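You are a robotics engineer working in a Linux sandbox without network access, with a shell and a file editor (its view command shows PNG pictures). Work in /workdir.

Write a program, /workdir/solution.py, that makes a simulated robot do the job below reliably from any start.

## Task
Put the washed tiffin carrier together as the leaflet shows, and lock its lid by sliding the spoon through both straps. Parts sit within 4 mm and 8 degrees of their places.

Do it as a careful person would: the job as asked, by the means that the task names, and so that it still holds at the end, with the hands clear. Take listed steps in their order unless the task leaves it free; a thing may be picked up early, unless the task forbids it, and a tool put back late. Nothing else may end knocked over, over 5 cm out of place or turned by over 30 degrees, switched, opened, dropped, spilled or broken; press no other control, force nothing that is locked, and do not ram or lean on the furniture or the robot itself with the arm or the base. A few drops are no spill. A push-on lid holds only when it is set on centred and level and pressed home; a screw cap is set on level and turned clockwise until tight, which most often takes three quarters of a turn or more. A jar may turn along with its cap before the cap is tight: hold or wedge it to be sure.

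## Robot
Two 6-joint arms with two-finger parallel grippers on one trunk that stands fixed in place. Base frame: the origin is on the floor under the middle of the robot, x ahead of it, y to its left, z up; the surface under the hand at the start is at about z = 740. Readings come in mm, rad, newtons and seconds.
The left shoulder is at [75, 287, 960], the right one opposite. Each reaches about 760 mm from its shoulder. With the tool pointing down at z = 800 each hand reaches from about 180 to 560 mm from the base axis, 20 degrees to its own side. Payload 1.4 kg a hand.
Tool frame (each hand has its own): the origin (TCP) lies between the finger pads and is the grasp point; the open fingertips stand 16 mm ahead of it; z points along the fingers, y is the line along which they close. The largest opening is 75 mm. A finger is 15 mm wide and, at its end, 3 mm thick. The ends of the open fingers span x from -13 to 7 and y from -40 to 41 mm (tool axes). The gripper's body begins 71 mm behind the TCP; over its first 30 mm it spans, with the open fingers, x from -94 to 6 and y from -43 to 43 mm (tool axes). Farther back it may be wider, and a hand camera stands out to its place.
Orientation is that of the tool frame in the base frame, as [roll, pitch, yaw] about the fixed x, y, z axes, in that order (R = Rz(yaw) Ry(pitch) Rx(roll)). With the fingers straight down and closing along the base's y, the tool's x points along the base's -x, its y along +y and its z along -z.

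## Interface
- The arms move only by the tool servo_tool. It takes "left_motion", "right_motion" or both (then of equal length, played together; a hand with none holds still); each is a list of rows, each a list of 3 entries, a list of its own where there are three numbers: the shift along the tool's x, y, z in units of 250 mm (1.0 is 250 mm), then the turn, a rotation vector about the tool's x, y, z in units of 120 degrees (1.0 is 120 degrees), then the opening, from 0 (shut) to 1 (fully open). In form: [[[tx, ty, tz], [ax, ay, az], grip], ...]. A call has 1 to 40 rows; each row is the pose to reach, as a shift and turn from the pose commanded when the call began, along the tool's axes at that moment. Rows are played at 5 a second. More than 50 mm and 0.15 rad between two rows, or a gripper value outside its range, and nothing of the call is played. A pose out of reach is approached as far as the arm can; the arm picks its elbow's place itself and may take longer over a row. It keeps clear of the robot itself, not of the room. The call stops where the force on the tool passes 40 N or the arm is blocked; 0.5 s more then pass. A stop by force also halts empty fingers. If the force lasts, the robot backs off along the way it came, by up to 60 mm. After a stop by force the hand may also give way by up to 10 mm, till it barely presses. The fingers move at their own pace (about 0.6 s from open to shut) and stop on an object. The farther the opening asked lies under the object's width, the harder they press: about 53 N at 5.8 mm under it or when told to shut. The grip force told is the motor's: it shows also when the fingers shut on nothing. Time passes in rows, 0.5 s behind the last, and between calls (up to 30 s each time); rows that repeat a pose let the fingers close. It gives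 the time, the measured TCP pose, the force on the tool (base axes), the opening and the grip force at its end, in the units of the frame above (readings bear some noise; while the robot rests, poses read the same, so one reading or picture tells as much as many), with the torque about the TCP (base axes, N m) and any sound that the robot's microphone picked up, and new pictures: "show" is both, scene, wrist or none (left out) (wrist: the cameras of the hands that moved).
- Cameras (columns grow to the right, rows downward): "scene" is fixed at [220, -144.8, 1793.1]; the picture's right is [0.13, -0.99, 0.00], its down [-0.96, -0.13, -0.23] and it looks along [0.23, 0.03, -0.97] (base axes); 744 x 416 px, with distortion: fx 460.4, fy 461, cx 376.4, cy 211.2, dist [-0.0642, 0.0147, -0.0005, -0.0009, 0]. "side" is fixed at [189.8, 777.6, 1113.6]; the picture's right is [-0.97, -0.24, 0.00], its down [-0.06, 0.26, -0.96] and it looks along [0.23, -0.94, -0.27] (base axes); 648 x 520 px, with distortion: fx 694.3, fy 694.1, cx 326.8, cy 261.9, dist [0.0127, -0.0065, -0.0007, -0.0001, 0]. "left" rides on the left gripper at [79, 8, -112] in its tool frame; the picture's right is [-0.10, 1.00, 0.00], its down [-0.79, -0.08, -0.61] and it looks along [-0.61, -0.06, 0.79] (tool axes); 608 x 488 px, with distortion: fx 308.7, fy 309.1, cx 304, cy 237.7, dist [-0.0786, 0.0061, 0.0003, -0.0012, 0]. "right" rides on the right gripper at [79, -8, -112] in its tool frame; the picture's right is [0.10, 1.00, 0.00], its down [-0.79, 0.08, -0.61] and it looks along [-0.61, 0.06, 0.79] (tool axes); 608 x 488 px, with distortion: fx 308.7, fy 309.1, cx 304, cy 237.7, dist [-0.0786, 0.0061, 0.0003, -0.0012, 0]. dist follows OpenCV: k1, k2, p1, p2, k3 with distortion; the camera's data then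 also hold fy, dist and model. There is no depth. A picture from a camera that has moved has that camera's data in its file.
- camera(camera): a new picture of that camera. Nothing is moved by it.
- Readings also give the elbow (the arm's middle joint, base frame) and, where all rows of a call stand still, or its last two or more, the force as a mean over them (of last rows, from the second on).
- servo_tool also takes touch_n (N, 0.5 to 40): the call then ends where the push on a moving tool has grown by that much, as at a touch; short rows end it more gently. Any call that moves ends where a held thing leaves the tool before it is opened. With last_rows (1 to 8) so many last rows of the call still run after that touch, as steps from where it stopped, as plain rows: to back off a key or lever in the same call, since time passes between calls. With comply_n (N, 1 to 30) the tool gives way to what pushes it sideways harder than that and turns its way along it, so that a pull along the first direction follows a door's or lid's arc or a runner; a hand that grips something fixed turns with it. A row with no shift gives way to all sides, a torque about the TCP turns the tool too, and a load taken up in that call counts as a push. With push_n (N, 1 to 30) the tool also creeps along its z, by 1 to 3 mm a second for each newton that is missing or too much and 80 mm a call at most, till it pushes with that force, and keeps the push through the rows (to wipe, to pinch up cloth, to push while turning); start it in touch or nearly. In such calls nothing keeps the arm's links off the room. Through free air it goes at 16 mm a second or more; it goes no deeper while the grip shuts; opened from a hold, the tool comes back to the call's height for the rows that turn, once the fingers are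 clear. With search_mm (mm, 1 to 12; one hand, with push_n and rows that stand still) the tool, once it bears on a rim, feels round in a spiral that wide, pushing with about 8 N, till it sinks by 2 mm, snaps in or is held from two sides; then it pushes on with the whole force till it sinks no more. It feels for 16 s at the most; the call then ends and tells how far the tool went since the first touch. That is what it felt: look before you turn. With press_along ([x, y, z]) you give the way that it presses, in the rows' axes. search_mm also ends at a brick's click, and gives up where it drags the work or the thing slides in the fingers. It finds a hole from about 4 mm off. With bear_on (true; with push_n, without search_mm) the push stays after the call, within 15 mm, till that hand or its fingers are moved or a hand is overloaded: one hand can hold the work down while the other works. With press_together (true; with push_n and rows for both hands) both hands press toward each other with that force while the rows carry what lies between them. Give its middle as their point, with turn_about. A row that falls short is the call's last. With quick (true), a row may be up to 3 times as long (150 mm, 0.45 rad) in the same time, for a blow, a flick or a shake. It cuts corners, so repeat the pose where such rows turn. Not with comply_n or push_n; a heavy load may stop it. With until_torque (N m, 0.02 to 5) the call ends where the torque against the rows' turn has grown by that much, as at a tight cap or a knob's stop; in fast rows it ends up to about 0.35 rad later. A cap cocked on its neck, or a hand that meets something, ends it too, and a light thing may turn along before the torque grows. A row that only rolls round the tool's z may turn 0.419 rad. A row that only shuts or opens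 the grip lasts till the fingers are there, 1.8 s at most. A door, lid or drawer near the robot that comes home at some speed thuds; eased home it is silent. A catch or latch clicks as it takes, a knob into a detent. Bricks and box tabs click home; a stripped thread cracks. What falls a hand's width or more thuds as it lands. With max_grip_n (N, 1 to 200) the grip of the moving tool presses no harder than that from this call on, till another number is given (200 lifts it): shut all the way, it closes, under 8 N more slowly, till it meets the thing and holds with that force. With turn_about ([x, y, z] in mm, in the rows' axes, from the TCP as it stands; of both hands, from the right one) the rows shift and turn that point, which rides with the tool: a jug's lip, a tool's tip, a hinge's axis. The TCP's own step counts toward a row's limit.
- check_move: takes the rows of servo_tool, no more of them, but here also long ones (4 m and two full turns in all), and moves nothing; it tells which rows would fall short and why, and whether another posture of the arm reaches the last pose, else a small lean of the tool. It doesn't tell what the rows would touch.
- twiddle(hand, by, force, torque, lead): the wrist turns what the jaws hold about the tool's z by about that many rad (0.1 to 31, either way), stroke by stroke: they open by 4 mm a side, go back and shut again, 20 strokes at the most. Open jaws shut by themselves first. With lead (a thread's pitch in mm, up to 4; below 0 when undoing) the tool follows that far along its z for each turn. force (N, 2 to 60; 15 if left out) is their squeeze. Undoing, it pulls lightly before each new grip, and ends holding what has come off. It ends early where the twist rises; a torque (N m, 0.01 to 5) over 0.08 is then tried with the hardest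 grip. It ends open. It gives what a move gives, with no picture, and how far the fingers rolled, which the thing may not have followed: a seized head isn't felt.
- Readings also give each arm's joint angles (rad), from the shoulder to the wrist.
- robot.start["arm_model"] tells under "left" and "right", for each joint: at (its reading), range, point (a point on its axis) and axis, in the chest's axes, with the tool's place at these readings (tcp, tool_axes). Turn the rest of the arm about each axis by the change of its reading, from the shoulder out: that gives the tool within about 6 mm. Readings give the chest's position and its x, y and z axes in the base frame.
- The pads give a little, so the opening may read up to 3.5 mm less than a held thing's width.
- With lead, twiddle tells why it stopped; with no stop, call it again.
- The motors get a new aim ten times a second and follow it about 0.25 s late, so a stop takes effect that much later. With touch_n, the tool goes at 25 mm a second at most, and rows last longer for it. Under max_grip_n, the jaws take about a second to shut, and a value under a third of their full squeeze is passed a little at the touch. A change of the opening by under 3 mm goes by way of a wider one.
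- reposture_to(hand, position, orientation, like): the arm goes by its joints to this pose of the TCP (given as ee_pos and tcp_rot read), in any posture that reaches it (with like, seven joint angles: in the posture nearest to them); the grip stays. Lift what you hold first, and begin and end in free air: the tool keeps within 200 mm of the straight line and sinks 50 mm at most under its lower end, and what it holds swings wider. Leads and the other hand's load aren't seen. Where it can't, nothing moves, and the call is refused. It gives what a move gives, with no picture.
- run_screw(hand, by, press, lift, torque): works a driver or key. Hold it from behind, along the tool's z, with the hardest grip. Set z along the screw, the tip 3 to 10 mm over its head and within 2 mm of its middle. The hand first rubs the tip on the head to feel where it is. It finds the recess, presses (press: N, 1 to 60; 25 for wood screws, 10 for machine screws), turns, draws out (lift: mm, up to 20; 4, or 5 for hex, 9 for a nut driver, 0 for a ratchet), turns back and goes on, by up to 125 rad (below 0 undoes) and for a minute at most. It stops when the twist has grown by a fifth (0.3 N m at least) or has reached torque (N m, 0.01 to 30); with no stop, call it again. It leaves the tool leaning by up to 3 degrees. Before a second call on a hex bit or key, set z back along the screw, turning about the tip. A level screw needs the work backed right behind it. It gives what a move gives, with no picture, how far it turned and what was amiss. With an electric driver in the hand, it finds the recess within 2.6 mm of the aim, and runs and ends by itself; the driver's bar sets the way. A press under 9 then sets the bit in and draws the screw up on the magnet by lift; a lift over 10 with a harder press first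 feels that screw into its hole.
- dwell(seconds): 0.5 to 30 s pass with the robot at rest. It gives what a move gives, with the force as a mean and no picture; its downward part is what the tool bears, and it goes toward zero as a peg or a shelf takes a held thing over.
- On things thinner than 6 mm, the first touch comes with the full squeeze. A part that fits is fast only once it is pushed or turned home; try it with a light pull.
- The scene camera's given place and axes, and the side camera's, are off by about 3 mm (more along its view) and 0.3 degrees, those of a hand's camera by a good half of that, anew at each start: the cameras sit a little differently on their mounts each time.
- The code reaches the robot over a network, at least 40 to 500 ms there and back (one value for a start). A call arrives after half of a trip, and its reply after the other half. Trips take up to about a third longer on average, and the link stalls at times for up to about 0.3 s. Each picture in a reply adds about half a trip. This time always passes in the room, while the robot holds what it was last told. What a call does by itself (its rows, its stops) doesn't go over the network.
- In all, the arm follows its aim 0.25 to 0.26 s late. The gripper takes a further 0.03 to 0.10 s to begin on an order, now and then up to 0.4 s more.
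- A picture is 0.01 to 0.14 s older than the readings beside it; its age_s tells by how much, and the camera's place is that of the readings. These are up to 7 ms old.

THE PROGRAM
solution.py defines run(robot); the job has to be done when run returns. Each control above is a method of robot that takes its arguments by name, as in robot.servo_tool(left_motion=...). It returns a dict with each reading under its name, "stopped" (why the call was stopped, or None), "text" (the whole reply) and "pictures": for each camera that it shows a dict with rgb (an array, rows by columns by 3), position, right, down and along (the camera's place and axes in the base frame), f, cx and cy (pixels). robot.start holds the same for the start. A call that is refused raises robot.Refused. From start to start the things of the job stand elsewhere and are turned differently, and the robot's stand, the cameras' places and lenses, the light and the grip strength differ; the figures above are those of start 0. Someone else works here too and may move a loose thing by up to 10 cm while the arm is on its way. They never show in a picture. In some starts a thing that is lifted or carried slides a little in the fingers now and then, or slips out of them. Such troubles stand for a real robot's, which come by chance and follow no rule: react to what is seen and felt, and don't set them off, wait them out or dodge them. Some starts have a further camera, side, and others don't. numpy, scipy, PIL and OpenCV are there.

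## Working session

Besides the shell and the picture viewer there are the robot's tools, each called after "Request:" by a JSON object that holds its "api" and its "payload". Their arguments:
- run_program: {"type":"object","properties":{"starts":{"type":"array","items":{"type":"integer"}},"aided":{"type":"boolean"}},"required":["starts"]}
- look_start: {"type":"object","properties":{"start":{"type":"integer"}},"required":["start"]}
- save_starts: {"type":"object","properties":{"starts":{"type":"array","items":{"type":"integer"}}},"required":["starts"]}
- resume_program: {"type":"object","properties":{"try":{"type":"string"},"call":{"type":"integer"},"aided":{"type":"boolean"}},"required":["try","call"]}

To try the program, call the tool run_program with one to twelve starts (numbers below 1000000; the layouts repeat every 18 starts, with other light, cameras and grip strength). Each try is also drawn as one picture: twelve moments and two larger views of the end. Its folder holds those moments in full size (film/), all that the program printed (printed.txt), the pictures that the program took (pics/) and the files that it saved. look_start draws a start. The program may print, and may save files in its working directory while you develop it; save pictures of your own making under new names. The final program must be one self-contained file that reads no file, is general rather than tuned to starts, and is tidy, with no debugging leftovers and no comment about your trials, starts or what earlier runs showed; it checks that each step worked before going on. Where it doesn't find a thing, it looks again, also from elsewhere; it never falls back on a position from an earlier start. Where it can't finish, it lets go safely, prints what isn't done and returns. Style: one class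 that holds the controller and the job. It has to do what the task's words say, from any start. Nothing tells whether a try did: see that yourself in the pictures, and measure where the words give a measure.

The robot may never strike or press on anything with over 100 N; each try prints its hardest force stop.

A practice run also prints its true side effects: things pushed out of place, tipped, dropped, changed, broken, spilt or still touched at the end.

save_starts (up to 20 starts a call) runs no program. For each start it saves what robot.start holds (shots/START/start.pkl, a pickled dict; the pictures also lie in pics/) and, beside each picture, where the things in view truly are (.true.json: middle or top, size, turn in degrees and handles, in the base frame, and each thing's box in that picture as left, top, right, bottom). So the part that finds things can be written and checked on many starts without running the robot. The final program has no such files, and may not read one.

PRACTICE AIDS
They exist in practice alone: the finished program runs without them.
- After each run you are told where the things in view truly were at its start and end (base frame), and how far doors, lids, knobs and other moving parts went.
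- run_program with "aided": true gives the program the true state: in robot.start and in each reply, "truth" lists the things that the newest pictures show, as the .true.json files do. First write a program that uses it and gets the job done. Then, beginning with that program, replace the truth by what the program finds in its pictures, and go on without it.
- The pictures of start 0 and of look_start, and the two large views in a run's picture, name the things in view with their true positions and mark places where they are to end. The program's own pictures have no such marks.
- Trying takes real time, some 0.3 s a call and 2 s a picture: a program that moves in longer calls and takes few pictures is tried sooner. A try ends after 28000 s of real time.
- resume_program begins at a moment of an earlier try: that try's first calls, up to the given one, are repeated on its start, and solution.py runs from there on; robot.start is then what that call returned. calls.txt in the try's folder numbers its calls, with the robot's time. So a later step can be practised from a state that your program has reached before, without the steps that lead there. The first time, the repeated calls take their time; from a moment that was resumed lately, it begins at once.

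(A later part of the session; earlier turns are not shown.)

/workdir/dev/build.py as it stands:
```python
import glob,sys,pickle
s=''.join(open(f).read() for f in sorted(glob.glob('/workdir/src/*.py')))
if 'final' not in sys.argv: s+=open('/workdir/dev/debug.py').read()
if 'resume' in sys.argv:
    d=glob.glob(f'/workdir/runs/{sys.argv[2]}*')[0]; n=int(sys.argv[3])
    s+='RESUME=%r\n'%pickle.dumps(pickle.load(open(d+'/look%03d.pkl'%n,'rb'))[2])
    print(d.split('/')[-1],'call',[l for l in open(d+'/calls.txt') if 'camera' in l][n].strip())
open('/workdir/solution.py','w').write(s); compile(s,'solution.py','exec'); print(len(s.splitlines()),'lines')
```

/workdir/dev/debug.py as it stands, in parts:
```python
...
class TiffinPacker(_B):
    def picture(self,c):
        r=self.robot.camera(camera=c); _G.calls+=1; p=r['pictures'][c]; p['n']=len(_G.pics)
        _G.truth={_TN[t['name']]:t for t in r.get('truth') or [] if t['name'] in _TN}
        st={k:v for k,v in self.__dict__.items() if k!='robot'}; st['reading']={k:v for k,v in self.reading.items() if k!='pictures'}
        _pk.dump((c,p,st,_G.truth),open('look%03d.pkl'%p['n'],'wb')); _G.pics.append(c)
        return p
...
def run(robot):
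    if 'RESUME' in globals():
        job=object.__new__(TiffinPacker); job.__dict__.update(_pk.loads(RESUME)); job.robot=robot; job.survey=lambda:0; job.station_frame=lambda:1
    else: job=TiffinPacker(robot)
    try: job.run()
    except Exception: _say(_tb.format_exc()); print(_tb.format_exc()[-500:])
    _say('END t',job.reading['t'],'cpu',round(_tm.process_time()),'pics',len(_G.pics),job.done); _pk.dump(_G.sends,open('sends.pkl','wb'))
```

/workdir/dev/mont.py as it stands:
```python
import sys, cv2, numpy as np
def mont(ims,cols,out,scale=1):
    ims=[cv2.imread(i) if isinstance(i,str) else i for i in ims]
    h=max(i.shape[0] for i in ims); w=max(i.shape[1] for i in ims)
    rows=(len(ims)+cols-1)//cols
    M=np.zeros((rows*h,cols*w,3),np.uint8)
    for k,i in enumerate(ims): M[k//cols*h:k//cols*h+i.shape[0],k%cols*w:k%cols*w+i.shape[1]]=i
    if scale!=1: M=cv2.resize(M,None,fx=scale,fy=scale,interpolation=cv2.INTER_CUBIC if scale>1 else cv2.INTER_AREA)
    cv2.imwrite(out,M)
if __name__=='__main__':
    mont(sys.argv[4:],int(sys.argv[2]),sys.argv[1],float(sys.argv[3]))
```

```bash
cd /workdir && cat runs/012_start0/log.txt | cut -c1-160 | sed 's/  */ /g' | head -50; python3 dev/rl.py 012 3,5 None 1.3
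```

```text
> install spoon c0 t624
 plan spoon ('0.0', 'right', '[106 -0 6]', 'tilt 30', '[427 -18 880]') 0.0s
 > slide right spoon c0 t624
Traceback (most recent call last):
 File "solution.py", line 1522, in run
 try: job.run()
 ~~~~~~~^^
 File "solution.py", line 1430, in run
 self.insist(self.install, name)
 ~~~~~~~~~~~^^^^^^^^^^^^^^^^^^^^
 File "solution.py", line 1418, in insist
 if step(*arguments):
 ~~~~^^^^^^^^^^^^
 File "solution.py", line 1458, in g
 try: return f(self,*a,**k)
 ~^^^^^^^^^^^^^
 File "solution.py", line 1342, in install
 (self.slide if name == "spoon" else self.lower)(hand, name)
 ~~~~~~~~~~~~~~~~~~~~~~~~~~~~~~~~~~~~~~~~~~~~~~~^^^^^^^^^^^^
 File "solution.py", line 1458, in g
 try: return f(self,*a,**k)
 ~^^^^^^^^^^^^^
 File "solution.py", line 1311, in slide
 self.check_spoon(hand, helper)
 ~~~~~~~~~~~~~~~~^^^^^^^^^^^^^^
 File "solution.py", line 1300, in check_spoon
 self.check_hold(hand, "spoon")
 ~~~~~~~~~~~~~~~^^^^^^^^^^^^^^^
 File "solution.py", line 1215, in check_hold
 if not self.look(hand, name, *others):
 ~~~~~~~~~^^^^^^^^^^^^^^^^^^^^^
 File "solution.py", line 878, in look
 picture, before = picture or self.picture(camera), self.snapshot()
 ~~~~~~~~~~~~^^^^^^^^
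 File "solution.py", line 1478, in picture
 _pk.dump((c,p,st,_G.truth),open('look%03d.pkl'%p['n'],'wb')); _G.pics.append(c)
 ~~~~~~~~^^^^^^^^^^^^^^^^^^^^^^^^^^^^^^^^^^^^^^^^^^^^^^^^^^^^
AttributeError: Can't get local object 'run.<locals>.<lambda>'

END t 635.9 cpu 1 pics 0 ['green', 'rack', 'yellow', 'divider', 'red', 'cup', 'lid']Traceback (most recent call last):
  File "/workdir/dev/rl.py", line 23, in <module>
    j,c,p,tr=load(A[1],int(n))
             ~~~~^^^^^^^^^^^^^
  File "/workdir/dev/rl.py", line 9, in load
    c,p,st,tr=pickle.load(open(glob.glob(f'/workdir/runs/{run}*')[0]+'/look%03d.pkl'%n,'rb')); j=object.__new__(TiffinPacker); j.__dict__.update(st); _G.truth=tr
                          ~~~~^^^^^^^^^^^^^^^^^^^^^^^^^^^^^^^^^^^^^^^^^^^^^^^^^^^^^^^^^^^^^^
FileNotFoundError: [Errno 2] No such file or directory: '/workdir/runs/012_start0/look003.pkl'
```

View /workdir/v/a.png

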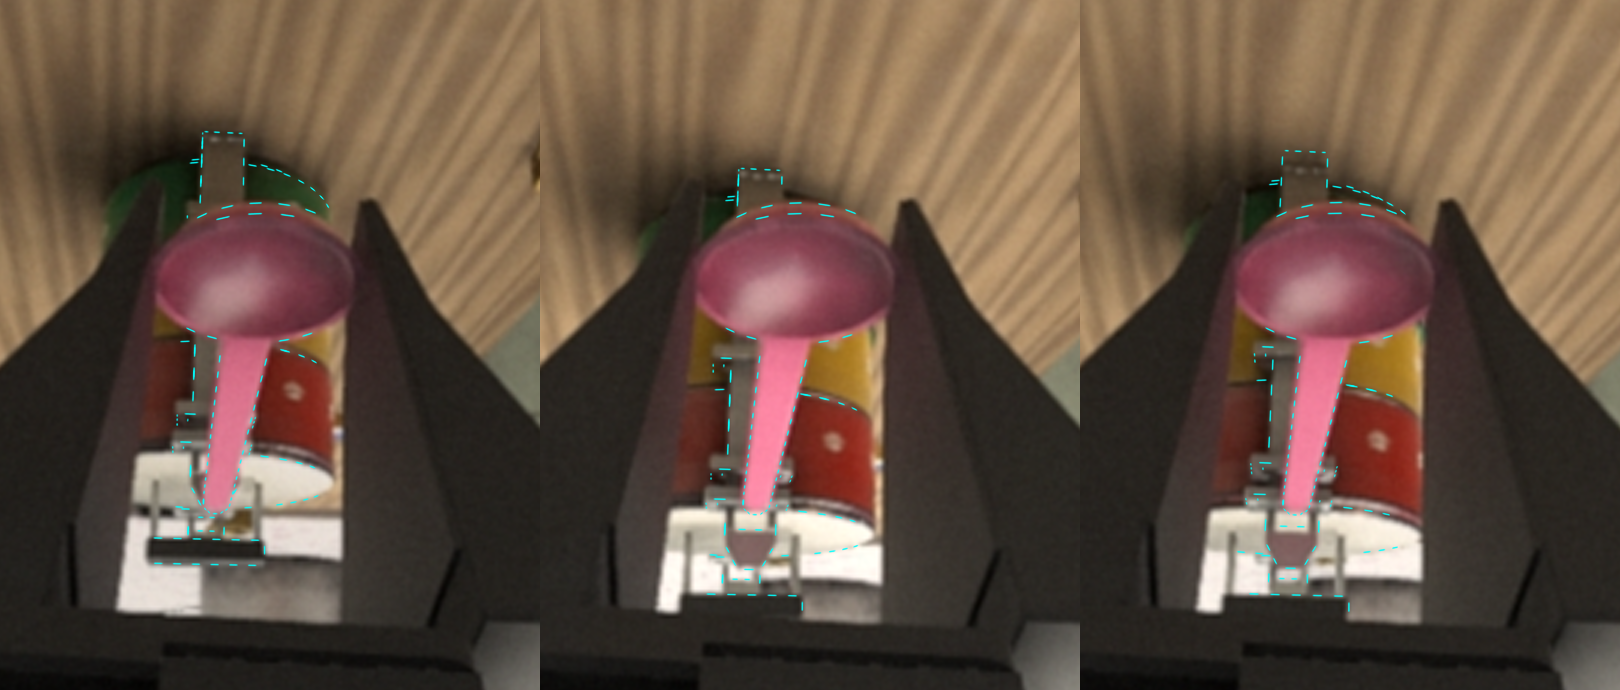

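```bash
cd /workdir && sed -i "s/if k!='robot'}/if k!='robot' and not callable(v)}/; s/print(_tb.format_exc()\[-500:\])/print(_tb.format_exc()[-200:])/" dev/debug.py && python3 dev/build.py resume 011 88
```

```text
011_start0 call 464 624.3 s camera
1525 lines
```

Request:
{"api": "resume_program", "payload": {"try": "011_start0", "call": 464, "aided": true}}

```text
start 0: the program ran to its end; ended at 834 s after 99 calls; force stops 0; side effects: tf spoon is still touched; picture: runs/013_start0/film.png
truly, at the start (base frame, mm): tiffin frame middle [544.0, -24.0, 820.0], turned 166.0 degrees; green tin middle [330.0, -329.0, 763.0], turned -8.0 degrees; yellow tin middle [508.0, 186.0, 763.0], turned 142.0 degrees; red tin middle [327.0, 101.0, 763.0], turned 86.0 degrees; rice rack middle [385.0, -51.0, 755.0], turned -166.0 degrees; divider middle [371.0, -184.0, 755.0], turned -19.0 degrees; sauce cup middle [512.0, -215.0, 754.0], turned 177.0 degrees; tiffin lid middle [532.0, -333.0, 762.0], turned 4.0 degrees; long spoon middle [277.0, -135.0, 757.0], turned -87.0 degrees; spoon rest middle [277.0, -132.0, 748.0], turned -87.0 degrees; thumb nut middle [306.0, 330.0, 748.0], turned -90.0 degrees; new washer middle [391.0, 325.0, 759.0], turned -90.0 degrees; knurled headgear middle [476.0, 315.0, 778.0], turned -90.0 degrees
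truly, at the end (base frame, mm): tiffin frame middle [476.0, -294.0, 831.0], turned 33.0 degrees; green tin middle [428.0, -293.0, 809.0], turned 32.0 degrees; yellow tin middle [466.0, -295.0, 825.0], turned 32.0 degrees; red tin middle [505.0, -296.0, 841.0], turned 32.0 degrees; tiffin lid middle [549.0, -300.0, 864.0], turned 22.0 degrees; long spoon middle [469.0, -311.0, 948.0], turned 178.0 degrees; spoon rest middle [277.0, -132.0, 748.0], turned -87.0 degrees; cross handle middle [311.0, 575.0, 746.0], turned -75.0 degrees; thumb nut middle [306.0, 330.0, 748.0], turned -90.0 degrees; tiffin leaflet middle [735.0, -100.0, 873.0], turned -90.0 degrees; new washer middle [391.0, 325.0, 759.0], turned -90.0 degrees
lost sight of the spoon
lost sight of the spoon or the frame
Stopped: cannot find: frame. Not done: spoon.
```

```bash
cd /workdir && cat runs/013_start0/log.txt | sed '/fit.*right OK/,+1d' | sed 's/hold.*rel//; s/  */ /g' | cut -c1-130 | head -40; rm -f v/a.png; python3 dev/rl.py 013 3,7 None 1.2
```

```text
> install spoon c0 t624
 plan spoon ('0.0', 'right', '[106 -0 6]', 'tilt 30', '[427 -18 880]') 0.0s
 > slide right spoon c0 t624
 fit#1 left OK fra:163/78/77 spo:37/75/70
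 spoon [167.9 -0.0 21.5][1.4 -0.7 0.0] frame [427.0 -17.9 740.2] TRUE [167.0 -0.3 21.5] yaw 0 tilt 0
 settle [2.0 -0.8 0.3][0.2 -0.1 0.2]
 fit#3 left OK fra:162/78/78 spo:55/76/69
 spoon [160.7 0.6 2.8][1.3 0.2 0.2] frame [426.1 -17.5 739.8] TRUE [161.0 -0.2 2.5] yaw 0 tilt 1
 settle [-0.1 -2.7 -0.1][-0.4 0.2 0.1] x2 [-1.2 0.1 0.1][0.1 0.3 -0.1]
 put [0.3 -0.3 -0.3][-0.2 0.1 0.0] F [2.6, -0.9, -0.6]
 fit#5 left OK fra:160/76/75 spo:54/78/70
 spoon [138.2 -0.7 1.0][0.3 0.2 0.0] frame [426.1 -16.2 739.1] TRUE [137.0 -0.8 0.5] yaw 0 tilt 2
 settle [1.6 -2.4 -0.5][-0.2 -0.3 0.2] x1 [0.7 -0.2 -0.6][-0.1 -0.2 0.1]
 fit#7 left OK fra:150/76/75 spo:48/66/73
 spoon [31.6 0.9 1.9][-0.4 -0.2 0.1] frame [425.5 -15.2 738.7] TRUE [31.0 1.1 2.5] yaw 0 tilt 2
 settle [0.1 2.1 0.2][-0.0 -0.1 -0.1] x1 [0.5 -0.1 0.2][-0.2 -0.1 -0.2]
 put [-1.2 0.7 -0.0][0.1 0.1 0.2] F [-3.0, -2.0, 0.0]
 fit#9 left OK fra:149/76/77 spo:45/60/61
 spoon [9.3 0.8 1.6][0.0 0.1 0.2] frame [425.2 -14.5 738.3] TRUE [9.0 1.5 1.5] yaw 0 tilt 2
 settle [-1.3 1.5 0.1][0.1 -0.0 0.0] x6 [0.6 -0.0 2.2][0.3 -0.7 0.3]
 fit#11 left OK fra:146/75/75 spo:48/67/62
 spoon [0.5 -0.9 2.9][-0.1 -0.3 0.4] frame [425.2 -13.5 737.9] TRUE [-0.0 -0.4 3.5] yaw 0 tilt 2
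 grip right 52 -> 52.0 0.0
> install spoon c34 t680
 > pick spoon c34 t680
 plan spoon ('0.0', 'right', '[106 -0 6]', 'tilt 30', '[425 -18 878]') 0.0s
 settle [0.3 -2.2 -0.6][0.2 0.2 0.1] x2 [0.6 0.8 1.5][-0.4 -0.3 0.2]
 grip right 0 -> 31.2 52.9
 fit#15 right FAIL fra?158/39/41 spo?34/35/43
 fit#15 right FAIL fra?157/39/40 spo?35/35/43
 fit#15 right FAIL fra?163/35/34 spo?51/27/31
 !! lost sight of the spoon
> recover c45 t703
 fit#16 right FAIL fra?156/39/39 spo?35/36/42
 fit#16 right FAIL fra?167/38/36 spo?36/21/38
 fit#16 right FAIL fra?163/38/37 spo?54/29/44
 grip right 52 -> 52.0 0.0
 fit#18 scene OK fra?174/39/40 spo:49/77/80
 > find frame c51 t715
 > search scene frame c52 t715
```

```bash
cd /workdir && ls && wc -l src/*.py && cat dev/build.py && cat src/g_job.py
```

```text
dev
pics
runs
shots
solution.py
src
start0
v
   75 src/a_geom.py
   53 src/b_mesh.py
   43 src/c1_shapes.py
   16 src/c2_hand.py
   18 src/c3_paint.py
  161 src/d1_vision.py
   84 src/d2_finder.py
   75 src/e2_bent.py
   68 src/e_arm.py
  115 src/f_plan.py
  729 src/g_job.py
 1437 total
import glob,sys,pickle
s=''.join(open(f).read() for f in sorted(glob.glob('/workdir/src/*.py')))
if 'final' not in sys.argv: s+=open('/workdir/dev/debug.py').read()
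if 'resume' in sys.argv:
    d=glob.glob(f'/workdir/runs/{sys.argv[2]}*')[0]; n=int(sys.argv[3])
    s+='RESUME=%r\n'%pickle.dumps(pickle.load(open(d+'/look%03d.pkl'%n,'rb'))[2])
    print(d.split('/')[-1],'call',[l for l in open(d+'/calls.txt') if 'camera' in l][n].strip())
open('/workdir/solution.py','w').write(s); compile(s,'solution.py','exec'); print(len(s.splitlines()),'lines')
# ---------------------------------------------------------------- the robot and its job

PARKED = np.array([1.3, -0.3, 1.9, 1.3, 0.0, 0.0])
GEAR_PLAY = 0.0015
STIFFNESS = np.array([80, 80, 80, 10, 10, 10]) * 1000.0  # N mm per rad
STATION = np.array([425.0, -20.0])  # both arms reach well over a frame that stands here
FULL_OPENING = 75.0

# Standard deviations of a pose (mm, rad): of a part just found, just pushed, just grasped, and sliding in the fingers.
FOUND = (6, 6, 0.3, 0.003, 0.003, 0.1)
UNSETTLED = (6, 6, 6, 0.12, 0.12, 0.15)
PUSHED = (3, 3, 0.05, 0.001, 0.001, 0.04)
GRASPED = (2, 2.5, 2, 0.06, 0.06, 0.08)
SLID = (1.5, 0.4, 1.5, 0.015, 0.04, 0.015)

# How nearly a pose has to be met (mm, rad): by the fingers on a part, by a part, by ears on the straps, by the spoon's tip.
FOR_FINGERS = np.array([1.5, 1.0, 1.5, 0.02, 0.03, 0.03])
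FOR_PART = np.array([0.8, 0.8, 2.0, 0.025, 0.025, 0.03])
FOR_EARS = np.array([0.5, 1.2, 2.0, 0.03, 0.02, 0.02])
FOR_TIP = np.array([2.5, 1.0, 0.5, 0.06, 0.01, 0.012])


class TiffinPacker:
    """Keeps a belief of where arms, cameras and parts truly are, moves by it, and puts the carrier together.

    A step that does not work out raises RuntimeError; the part is then looked for and tried again.
    """

    def __init__(self, robot):
        self.robot, self.reading = robot, robot.start
        self.joints = {hand: inverse(hand, self.read_tool(hand)) for hand in HANDS}
        self.commands = dict(self.joints)
        self.leads = {hand: np.array([DEAD_BAND, DEAD_BAND]) + GEAR_PLAY for hand in HANDS}
        self.openings = {hand: self.reading[hand + "_grip_width"] for hand in HANDS}
        self.jolted = set()

        pictures = robot.start["pictures"]
        self.poses = {hand + " camera": inv(self.read_tool(hand)) @ camera_pose(pictures[hand]) for hand in HANDS}
        self.poses["scene camera"] = camera_pose(pictures["scene"])
        self.parents = {"left camera": "left", "right camera": "right", "scene camera": None}
        doubts = {"left": ARM_DOUBT, "right": ARM_DOUBT, "scene camera": [3, 3, 5, 0.006, 0.006, 0.006],
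                  **{name: np.zeros(6) for name in ("left camera", "right camera", *SHAPES)}}
        ends = np.cumsum([len(doubt) for doubt in doubts.values()])
        self.slots = {name: slice(end - len(doubt), end) for (name, doubt), end in zip(doubts.items(), ends)}
        self.errors = np.zeros(ends[-1])
        self.doubt = np.diag(np.concatenate(list(doubts.values())) ** 2)
        self.table = self.bare = self.clutter = None
        self.clear_opening = FULL_OPENING
        self.done = []

    # ------------------------------------------------------------ the belief

    def read_tool(self, hand):
        return pose(self.reading[hand + "_ee_pos"], Rotation.from_euler("xyz", self.reading[hand + "_tcp_rot"]).as_matrix())

    def locate(self, name, errors):
        """The pose of a hand, camera or part in the base frame, and its twist for each of the errors."""
        if name is None:
            return np.eye(4), np.zeros((6, len(errors)))
        slot = self.slots[name]
        parent, motion = self.locate(self.parents.get(name), errors)
        if name in HANDS:
            motion[:, slot] = error_twists(name, self.joints[name])
            return true_tool(name, self.joints[name], errors[slot]), motion
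        where = parent @ self.poses[name] @ nudge(errors[slot])
        motion[:, slot] = twists(where)
        return where, motion

    def where(self, name):
        return self.locate(name, self.errors)[0]

    def in_frame(self, name):
        return inv(self.where("frame")) @ self.where(name)

    def known(self):
        return [name for name in SHAPES if name in self.poses]

    def with_contents(self, name):
        return [name, *(other for other in self.known() if self.parents[other] == name)]

    def top(self):
        """What the frame looks like from above: its topmost tin or the lid, once it holds any."""
        return next((name for name in reversed(self.done) if name in EAR_UNDERSIDE), "frame")

    def load(self, hand):
        return next((name for name in self.known() if self.parents[name] == hand), None)

    def transform(self, slot, rows):
        """Replaces some errors by the given linear blend of all errors."""
        self.errors[slot] = rows @ self.errors
        self.doubt[slot] = rows @ self.doubt
        self.doubt[:, slot] = self.doubt @ rows.T

    def loosen(self, name, spread, pivot=None):
        """Allows for a part having moved, by a spread that is given in the axes of the pivot."""
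        effect = inv(twists(self.where(name))) @ twists(self.where(pivot or name)) * spread
        self.doubt[self.slots[name], self.slots[name]] += effect @ effect.T

    def assume(self, name, where, spread, parent=None):
        self.poses[name], self.parents[name] = where, parent
        self.transform(self.slots[name], np.zeros((6, len(self.errors))))
        self.loosen(name, spread)

    def attach(self, name, parent, spin=0.0):
        """From now on a part moves with a hand, with the frame or with nothing; spin renames its axes."""
        (where, motion), (base, base_motion) = self.locate(name, self.errors), self.locate(parent, self.errors)
        where = where @ turn(z=spin)
        self.transform(self.slots[name], inv(twists(where)) @ (motion - base_motion))
        self.errors[self.slots[name]] = 0
        self.poses[name], self.parents[name] = inv(base) @ where, parent

    def snapshot(self):
        return dict(self.poses), dict(self.parents), self.errors.copy(), self.doubt.copy()

    def restore(self, snapshot):
        self.poses, self.parents, self.errors, self.doubt = (item.copy() for item in snapshot)

    # ------------------------------------------------------------ seeing

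    def picture(self, camera):
        return self.robot.camera(camera=camera)["pictures"][camera]

    def expect(self, camera, picture, errors):
        """The edges that a picture should show, and by how many pixels each of the errors moves them."""
        eye, eye_motion = self.locate(camera + " camera", errors)
        places, motions = zip(*(self.locate(name, errors) for name in self.known()))
        screens = [screen for hand in HANDS for screen in
                   hand_screens(inv(eye) @ self.locate(hand, errors)[0], self.reading[hand + "_grip_width"])]
        edges = visible_edges(picture, [(SHAPES[name], inv(eye) @ place) for name, place in zip(self.known(), places)], screens)
        pull = edges.pull @ eye[:3, :3].T
        wrench = np.c_[pull, np.cross(carry(eye, edges.middle), pull)]
        return edges, np.einsum("ni,nij->nj", wrench, (np.array(motions) - eye_motion)[edges.owner])

    def fit(self, camera, picture, wanted=()):
        """Corrects the belief by a picture and names the parts that it confirms; none, unless all wanted ones are."""
        names = self.known()
        values, vectors = np.linalg.eigh(self.doubt)
        root, z = vectors * np.sqrt(np.maximum(values, 0)), np.zeros(len(values))
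        spread = None
        for share in (1.0, 0.6, 0.0, 0.0):
            edges, design = self.expect(camera, picture, self.errors + root @ z)
            if len(design) < 12:
                return []
            design = design @ root
            own = edges.owner == np.arange(len(names))[:, None]
            spread = spread or max(np.percentile(norm(design[rows], axis=1), 85) for rows in own if rows.any())
            wide = np.clip(spread * share, 1.5, 18)
            offsets, merits = edge_candidates(picture, edges, int(2.7 * wide))
            weights = 0.5 * np.minimum(1, norm(edges.along, axis=1) / 8)
            weights *= np.minimum(1, 50 / (own @ weights + 1e-9))[edges.owner]
            some = slice(None, None, len(design) // 400 + 1 if share else 1)
            z, trust = match_edges(design[some], offsets[some], merits[some], weights[some], z,
                                   int(25 * wide) if share else 1, np.geomspace(0.8 + 0.4 * wide, 1.2 if share else 0.8, 3))
        stack = np.isin(names, ["frame", *self.done])
        own[stack] = own[stack].any(0)
        seen = np.array([confirmed(trust[rows], edges.radius[rows]) for rows in own])
        if not seen.any() or not all(seen[names.index(name)] for name in wanted):
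            return []
        some = seen[edges.owner]
        z, trust = match_edges(design[some], offsets[some], merits[some], weights[some], z, 1, [0.8])
        stiffness = (design[some].T * trust * weights[some]) @ design[some] / 0.8 ** 2 + np.eye(len(z))
        self.errors, self.doubt = self.errors + root @ z, root @ inv(stiffness) @ root.T
        for name in names:
            self.attach(name, self.parents[name])
            self.loosen(name, (0.1, 0.1, 0.03, 3e-4, 3e-4, 1e-3))
        return [name for name, ok in zip(names, seen) if ok]

    def look(self, camera, *wanted, picture=None):
        """Tells whether the wanted parts are seen about where they should be, allowing for more if need be."""
        picture, before = picture or self.picture(camera), self.snapshot()
        for _ in range(3):
            if self.fit(camera, picture, wanted):
                return True
            for name in wanted:
                if self.parents[name] in HANDS:
                    self.loosen(name, 4 * np.array(SLID), self.parents[name])
                else:
                    self.loosen(name, FOUND if name == "frame" else UNSETTLED)
        self.restore(before)
        return False

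    def sight(self, hand, name):
        """Finds a standing part again: where it should be, else elsewhere in the hand's view, else anywhere."""
        picture = self.picture(hand)
        if not self.look(hand, name, picture=picture) and not self.search(hand, picture, [name]):
            self.find([name])

    def search(self, camera, picture, names):
        """Looks all over a picture for parts that stand on the table; gives the names of those it finds."""
        seen = self.fit(camera, picture) if self.known() else []
        taken = [name for name in seen if name not in names and not self.parents[name]]
        eye = self.where(camera + " camera")
        maps, places = paint_maps(picture, eye), GRID[self.table]
        guesses = [(score, name, where) for name in names for score, where in
                   (spot(picture, eye, maps, self.top(), places + (0, 0, SEATS.get(self.top(), 0))) if name == "frame" else
                    spot(picture, eye, maps, name, places + (0, 0, REST_HEIGHT * (name == "spoon"))))]
        for _, name, where in sorted(guesses, key=lambda guess: -guess[0]):
            if name in taken or any(norm((where - self.where(other))[:2, 3]) < 40 for other in taken):
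                continue
            before = self.snapshot()
            if name == "frame" and name in self.poses and where[:2, 0] @ self.where(name)[:2, 0] < 0:
                where = where @ turn(z=np.pi)
            self.assume(name, where @ shift(z=REST_HEIGHT * (name == "spoon")), FOUND)
            if self.fit(camera, picture, [name]):
                taken.append(name)
            else:
                self.restore(before)
        return [name for name in names if name in taken]

    def view_from_above(self, hand, heading):
        self.travel(hand, inverse(hand, pose(ROOT[hand]) @ turn(z=heading) @ shift(330, 0, 40) @ pointing(0, 0.12)))
        return self.picture(hand)

    def find(self, names):
        """Finds parts with the scene camera, and what that does not show with the hands' cameras."""
        self.park(*HANDS)
        picture = self.picture("scene")
        if self.table is None:
            eye = self.where("scene camera")
            self.table = table_cells(picture, eye, paint_maps(picture, eye))[1]
        missing = set(names) - set(self.search("scene", picture, names))
        for heading, hand in itertools.product((0.6, 0.0, -0.4), HANDS):
            if missing:
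                view = self.view_from_above(hand, heading if hand == "right" else -heading)
                self.fit(hand, view)
                missing -= set(self.search(hand, view, sorted(missing)))
                self.park(hand)
        if missing:
            raise RuntimeError("cannot find: " + ", ".join(sorted(missing)))
        return picture

    def survey(self):
        """Finds the parts, the bare table and the things to keep off, and lets each arm learn its errors."""
        picture = self.find(list(SHAPES))
        eye = self.where("scene camera")
        self.bare = table_cells(picture, eye, paint_maps(picture, eye))[0]
        rest = carry(self.where("spoon"), SPOON_REST)
        for points in [rest, *(self.points_of(name) for name in SHAPES)]:
            hidden = eye[:3, 3] + (points - eye[:3, 3]) * (TABLE - eye[2, 3]) / (points[:, 2:] - eye[2, 3])
            self.bare |= ndimage.binary_dilation(footprint(hidden), iterations=2) & self.table
        self.clutter = np.r_[clutter(self.bare), rest]
        self.bare &= ~footprint(rest)
        for hand, heading in zip(HANDS, (-0.6, 0.6)):
            self.fit(hand, self.view_from_above(hand, heading))

    # ------------------------------------------------------------ moving

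    def send(self, hand, commands):
        """Plays commanded postures as rows, and notes where the joints have got to."""
        way = [self.commands[hand]]
        for command in commands:
            move = inv(forward(hand, way[-1])) @ forward(hand, command)
            way += list(np.linspace(way[-1], command, int(max(norm(move[:3, 3]) / 46, norm(rotvec(move)) / 0.14)) + 2)[1:])
        for first in range(1, len(way), 40):
            moves = inv(forward(hand, way[first - 1])) @ forward(hand, way[first:first + 40])
            grip = min(1.0, self.openings[hand] / FULL_OPENING)
            rows = [as_row(move, grip) for move in moves]
            self.reading = self.robot.servo_tool(**{hand + "_motion": rows})
            self.commands[hand] = way[first + len(rows) - 1]
            if "out of reach" in self.reading["text"]:
                self.jolted.add(hand)
            if self.reading["stopped"]:
< truncated lines 293-470 >
...nd self.parents[name] is None:
                free &= ~footprint(self.points_of(name))
        return ndimage.distance_transform_edt(free, CELL)

    def spare_places(self, name, keep_clear=None):
        """Goals on the bare table for a part: roomy ones, near to the part and handy for an arm."""
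        spare = self.elbow_room(name) - min(SIZES[name].radius, 64)
        if keep_clear is not None:
            spare = np.minimum(spare, norm(GRID[..., :2] - keep_clear, axis=2) - 78 - SIZES[name].radius)
        reach = np.min([norm(GRID - ROOT[hand], axis=2) for hand in HANDS], 0)
        cost = ((np.maximum(20 - spare, 0) / 10) ** 2 + np.where(spare < 3, np.inf, 0) + ((reach - 420) / 110) ** 4
                + norm(GRID - self.where(name)[:3, 3], axis=2) / 400)
        goals = []
        while cost.min() < 10 and len(goals) < 72:
            place = GRID.reshape(-1, 3)[cost.argmin()]
            for yaw in range(0, 360, 30):
                goal = upright(*place[:2], yaw * DEG, TABLE - min(SIZES[name].low[2], 0))
                goals.append((goal, shift(z=40) @ goal, cost.min()))
            cost[norm(GRID - place, axis=2) < 70] = np.inf
        if not goals:
            raise RuntimeError(f"no room to set the {name} down")
        return goals

    # ------------------------------------------------------------ handling

    def pick(self, name, goals):
        """Takes a part up so that it can go to one of the goals, or else to a place where it can be taken anew."""
        looked = None
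        for _ in range(5):
            source = self.where(name)
            plan = self.plan(name, source, goals) or self.plan(name, source, self.stopovers(name, goals))
            if not plan:
                raise RuntimeError(f"no way to take the {name}")
            _, hand, hold, self.clear_opening, _ = plan
            self.openings[hand] = max(self.clear_opening, 50)
            self.come_over(hand, source @ hold, 70)
            over = self.joints[hand]
            self.sight(hand, name)
            if self.joints[hand] is over and norm((self.where(name) @ hold - source @ hold)[:3, 3]) < 12:
                break
        else:
            raise RuntimeError(f"the {name} does not stay where it is seen")
        self.openings[hand] = self.clear_opening
        self.glide(hand, shift(z=50 if name == "frame" else 30) @ self.where(name) @ hold)
        self.loosen(name, (1, 1, 0, 0, 0, 0.01))
        if not self.look(hand, name):
            raise RuntimeError(f"the {name} has gone")
        tool = self.where(name) @ hold
        self.glide(hand, tool, 12)
        self.settle(hand, tool, tool, FOR_FINGERS, 3)
        if norm((self.where(hand) - tool)[:3, 3]) > 6:
            raise RuntimeError(f"the fingers do not get round the {name}")
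        self.grip(hand, 0)
        lift = STRAP_TOP + 12 - self.in_frame(name)[2, 3] if self.parents[name] == "frame" else 35
        self.attach(name, hand)
        self.loosen(name, GRASPED, hand)
        self.rise(hand, lift)
        self.check_hold(hand, name)

    def stopovers(self, name, goals):
        places = [place for place in self.spare_places(name)[:36] if self.plan(name, place[0], goals)]
        if not places:
            raise RuntimeError(f"no way to bring the {name} to its place")
        return places

    def check_hold(self, hand, name, *others):
        self.loosen(name, SLID, hand)
        if not self.look(hand, name, *others):
            raise RuntimeError(f"lost sight of the {' or the '.join((name, *others))}")

    def put(self, hand, name, goal, tolerance=None, spot_on=np.eye(4), step=14):
        """Moves a held part to a pose in a straight line, and trims it there if a tolerance is given."""
        tool = goal @ inv(self.poses[name])
        self.glide(hand, tool, step, learn=tolerance is not None)
        if tolerance is not None:
            self.settle(hand, tool, goal @ spot_on, tolerance)

    def set_down(self, name, goals):
        """Stands a held part on the table."""
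        plan = self.plan(name, None, goals) or self.plan(name, None, self.spare_places(name))
        if not plan:
            raise RuntimeError(f"no way to set the {name} down")
        _, hand, hold, _, goal = plan
        self.come_over(hand, goal @ hold, 60)
        self.check_hold(hand, name)
        self.put(hand, name, shift(z=5) @ goal, 2 * FOR_PART)
        self.put(hand, name, shift(z=-2) @ goal)
        self.grip(hand, self.clear_opening)
        where = self.where(name)
        self.assume(name, upright(*where[:2, 3], yaw_of(where), goal[2, 3]), FOUND)
        self.rise(hand, 70)
        self.sight(hand, name)

    def seat(self, name, x=0.0, y=0.0, z=0.0):
        return self.where("frame") @ shift(x, y, SEATS[name] + z)

    def height(self, name):
        return self.in_frame(name)[2, 3] - SEATS[name]

    def thread(self, hand, name):
        """Brings both ears of a held tin or lid down over the straps."""
        ears, touch = shift(z=EAR_UNDERSIDE[name]), STRAP_TOP - EAR_UNDERSIDE[name] - SEATS[name]
        for aside in (0, 0, 1.2, -1.2):
            self.put(hand, name, self.seat(name, z=touch + 6), 2 * FOR_EARS, ears)
            self.check_hold(hand, name, "frame")
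            self.put(hand, name, self.seat(name, aside, z=touch + 3), FOR_EARS, ears)
            self.put(hand, name, self.seat(name, aside, z=touch - 7))
            self.loosen("frame", PUSHED)
            self.check_hold(hand, name, "frame")
            if self.height(name) + STRAP_OUTSIDE * abs(self.in_frame(name)[2, 0]) < touch - 2:
                return
        raise RuntimeError(f"the ears of the {name} do not go over the straps")

    def lower(self, hand, name):
        """Lowers a held part between the straps till it sits."""
        self.come_over(hand, self.seat(name) @ inv(self.poses[name]), STRAP_TOP + 20 - SEATS[name])
        self.check_hold(hand, name, "frame")
        self.put(hand, name, self.seat(name, z=STRAP_TOP + 8 - SEATS[name]), 3 * FOR_PART)
        if name in EAR_UNDERSIDE:
            self.thread(hand, name)
        for height in (45, 8):
            if self.height(name) > height + 10:
                self.put(hand, name, self.seat(name, z=height + 4), 2 * FOR_PART)
                self.loosen("frame", PUSHED)
                self.check_hold(hand, name, "frame")
                self.put(hand, name, self.seat(name, z=height), FOR_PART)
        for x, y in ((0, 0), (0, 2.5), (0, -2.5), (2, 0), (-2, 0)):
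            self.put(hand, name, self.seat(name, x, y, -3))
            if self.height(name) < 1.8:
                break

    def stand_by(self, helper, hand):
        """Brings the free hand's camera to where it sees both slots from the side."""
        slots = self.seat("spoon", 25)
        tools, costs = [], []
        for bearing, rise, distance, tilt in itertools.product(range(-150, 151, 15), (15, 22, 30), (230, 255, 280), (30, 40, 50, 60)):
            eye = rings([distance * np.cos(rise * DEG)], distance * np.sin(rise * DEG), [bearing])[0]
            tools.append(slots @ pose(eye) @ pointing((bearing + 180) * DEG, tilt * DEG) @ shift(-79, 0, 112))
            costs.append(((abs(bearing) - 95) / 25) ** 2 + rise / 15 + distance / 60 + max(66 - rise - tilt, 0))
        postures = self.joints_for(helper, np.array(tools))
        others = [carry(self.seat("spoon", x) @ inv(self.poses["spoon"]), HAND_BULK) for x in (0, 80, SPOON_START)]
        obstacles = np.concatenate([self.obstacles(), *others])
        for k in np.argsort(costs + strain(postures)):
            if (leeway(postures[k]) > 0 and room(tools[k], postures[k, 5], FULL_OPENING, obstacles) > 18
                    and not self.meets_body(helper, tools[k])):
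                self.openings[helper] = FULL_OPENING
                return self.travel(helper, postures[k], alone=False)
        raise RuntimeError("no place to watch the spoon from")

    def check_spoon(self, hand, helper):
        """Places the spoon by both cameras: its own hand's sees best across, the helper's in height and length."""
        self.loosen("frame", PUSHED)
        self.check_hold(hand, "spoon")
        self.loosen("spoon", (2, 0, 1, 0, 0.02, 0))
        self.loosen("frame", (3, 0, 0.5, 0, 0.005, 0))
        if not self.look(helper, "spoon", "frame"):
            raise RuntimeError("lost sight of the spoon or the frame")

    def slide(self, hand, name):
        """Slides the held spoon through the near strap, under the handle and through the far strap."""
        tip, helper = shift(-SPOON_TIP), HANDS[hand == "left"]
        self.come_over(hand, self.seat(name, SPOON_START) @ inv(self.poses[name]), 20)
        self.stand_by(helper, hand)
        self.check_spoon(hand, helper)
        for strap_face in (STRAP_OUTSIDE, -STRAP_INSIDE):
            touch = strap_face + SPOON_TIP
            for lift in SLOT_PLAY + np.array([0, 0, 1.2, -1.2]):
                self.put(hand, name, self.seat(name, touch + 12, z=lift), 2 * FOR_TIP, tip, 8)
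                self.check_spoon(hand, helper)
                self.put(hand, name, self.seat(name, touch + 5, z=lift), FOR_TIP, tip)
                self.put(hand, name, self.seat(name, touch - 9, z=lift))
                self.check_spoon(hand, helper)
                if self.in_frame(name)[0, 3] < touch - 4:
                    break
            else:
                raise RuntimeError("the spoon does not go into the slot")
        self.put(hand, name, self.seat(name, z=0.5), FOR_PART)
        self.check_spoon(hand, helper)

    def sits(self, name):
        where = self.in_frame(name)
        return (norm(where[:2, 3]) < 3.5 and abs(self.height(name)) < 2.2 and lean_of(where) < (6 if name == "spoon" else 2) * DEG
                and abs(wrap(yaw_of(where), 2 * np.pi / FOLDS[name])) < 6 * DEG)

    def install(self, name):
        """Takes a part from wherever it is to its place in the frame, and sees that it sits."""
        if self.parents[name] not in HANDS:
            self.pick(name, self.seats(name))
        plan = self.plan(name, None, self.seats(name))
        if not plan:
            self.set_down(name, self.stopovers(name, self.seats(name)))
            return False
        _, hand, _, _, goal = plan
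        self.attach(name, hand, yaw_of(self.where("frame")) - yaw_of(goal))
        (self.slide if name == "spoon" else self.lower)(hand, name)
        self.grip(hand, self.clear_opening)
        self.attach(name, "frame")
        self.loosen(name, (1.5, 1.5, 2, 0.03, 0.03, 0.03))
        self.loosen("frame", PUSHED)
        self.rise(hand, max(60, TABLE + STRAP_TOP + 25 - self.where(hand)[2, 3]))
        if not self.look(hand, name):
            raise RuntimeError(f"the {name} is not seen in the frame")
        return self.sits(name)

    def move_to(self, name, goals):
        if self.parents[name] not in HANDS:
            self.pick(name, goals)
        self.set_down(name, goals)

    def station_frame(self):
        """Tells whether the frame stands free, where both arms reach and in line with the spoon; else works toward it."""
        loose = [name for name in ORDER[:-1] if self.parents[name] != "frame"]
        in_way = {name: ndimage.distance_transform_edt(~footprint(self.points_of(name)), CELL) < 76 for name in loose}
        cost = ((norm(GRID[..., :2] - STATION, axis=2) / 45) ** 2 + 1.5 * sum(in_way.values())
                + 100 * (self.elbow_room("frame", *loose) < 70))
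        bowl_side, frame = np.pi / 2 * np.sign(self.where("spoon")[1, 0]), self.where("frame")
        here = np.unravel_index(norm(GRID - frame[:3, 3], axis=2).argmin(), cost.shape)
        good = (not self.parents["frame"] and cost[here] % 100 < cost.min() + 2.5
                and abs(wrap(yaw_of(frame) - bowl_side, np.pi)) < 35 * DEG)
        cell = here if good else np.unravel_index(cost.argmin(), cost.shape)
        station = GRID[cell][:2]
        for name in sorted(loose, key=lambda name: self.parents[name] is None):
            if (in_way[name][cell] or self.parents[name]) and not self.parents["frame"]:
                self.move_to(name, self.spare_places(name, station))
        if not good:
            self.move_to("frame", [(upright(*station, side + off * DEG), upright(*station, side + off * DEG, TABLE + 40), (off / 15) ** 2)
                                   for side in (bowl_side, -bowl_side) for off in range(-30, 31, 10)])
        elif "divider" not in self.done and np.cos(yaw_of(frame) - bowl_side) < 0:
            self.attach("frame", None, np.pi)
        return good

    def back_off(self, hand):
        """Brings a hand, with what it holds, into free air; gives the name of a part that it has lost."""
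        name = self.load(hand)
        if name:
            self.loosen(name, SLID, hand)
        lost = name if name and not self.look(hand, name) else None
        if lost:
            self.attach(name, None)
        elif name == "spoon" and norm(self.in_frame(name)[1:3, 3] - (0, SEATS[name])) < 15:
            self.put(hand, name, self.where(name) @ shift(max(SPOON_START - self.in_frame(name)[0, 3], 0)))
        if not self.load(hand):
            self.grip(hand, max(self.openings[hand], self.clear_opening))
        lowest = self.where(self.load(hand) or hand)[2, 3]
        self.rise(hand, TABLE + STRAP_TOP + 20 - lowest)
        return lost

    def recover(self):
        """After a mishap: lifts the hands clear and finds out where everything is."""
        for hand in HANDS:
            if abs(self.joints[hand] - PARKED).max() > 0.1:
                lost = self.back_off(hand)
                if lost in ORDER and norm(self.in_frame(lost)[:2, 3]) < 30:
                    self.assume(lost, shift(z=SEATS[lost]) @ turn(z=yaw_of(self.in_frame(lost))), UNSETTLED, "frame")
                    if not self.look(hand, lost):
                        self.attach(lost, None)
        self.take_stock()

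    def take_stock(self):
        """Checks that the standing parts are where they are believed to be, and finds those that are not."""
        self.park(*HANDS)
        picture = self.picture("scene")
        seen = self.fit("scene", picture)
        missing = [name for name in self.known() if name not in seen and not self.parents[name]]
        if missing:
            self.find(missing)

    def insist(self, step, *arguments):
        for _ in range(4):
            try:
                if step(*arguments):
                    return
            except RuntimeError as trouble:
                print(trouble)
                self.recover()
        raise RuntimeError("too many tries")

    def run(self):
        try:
            self.survey()
            self.insist(self.station_frame)
            for name in ORDER[len(self.done):]:
                self.insist(self.install, name)
                self.done.append(name)
        except RuntimeError as trouble:
            print(f"Stopped: {trouble}. Not done: {', '.join(name for name in ORDER if name not in self.done)}.")


def run(robot):
    TiffinPacker(robot).run()
```

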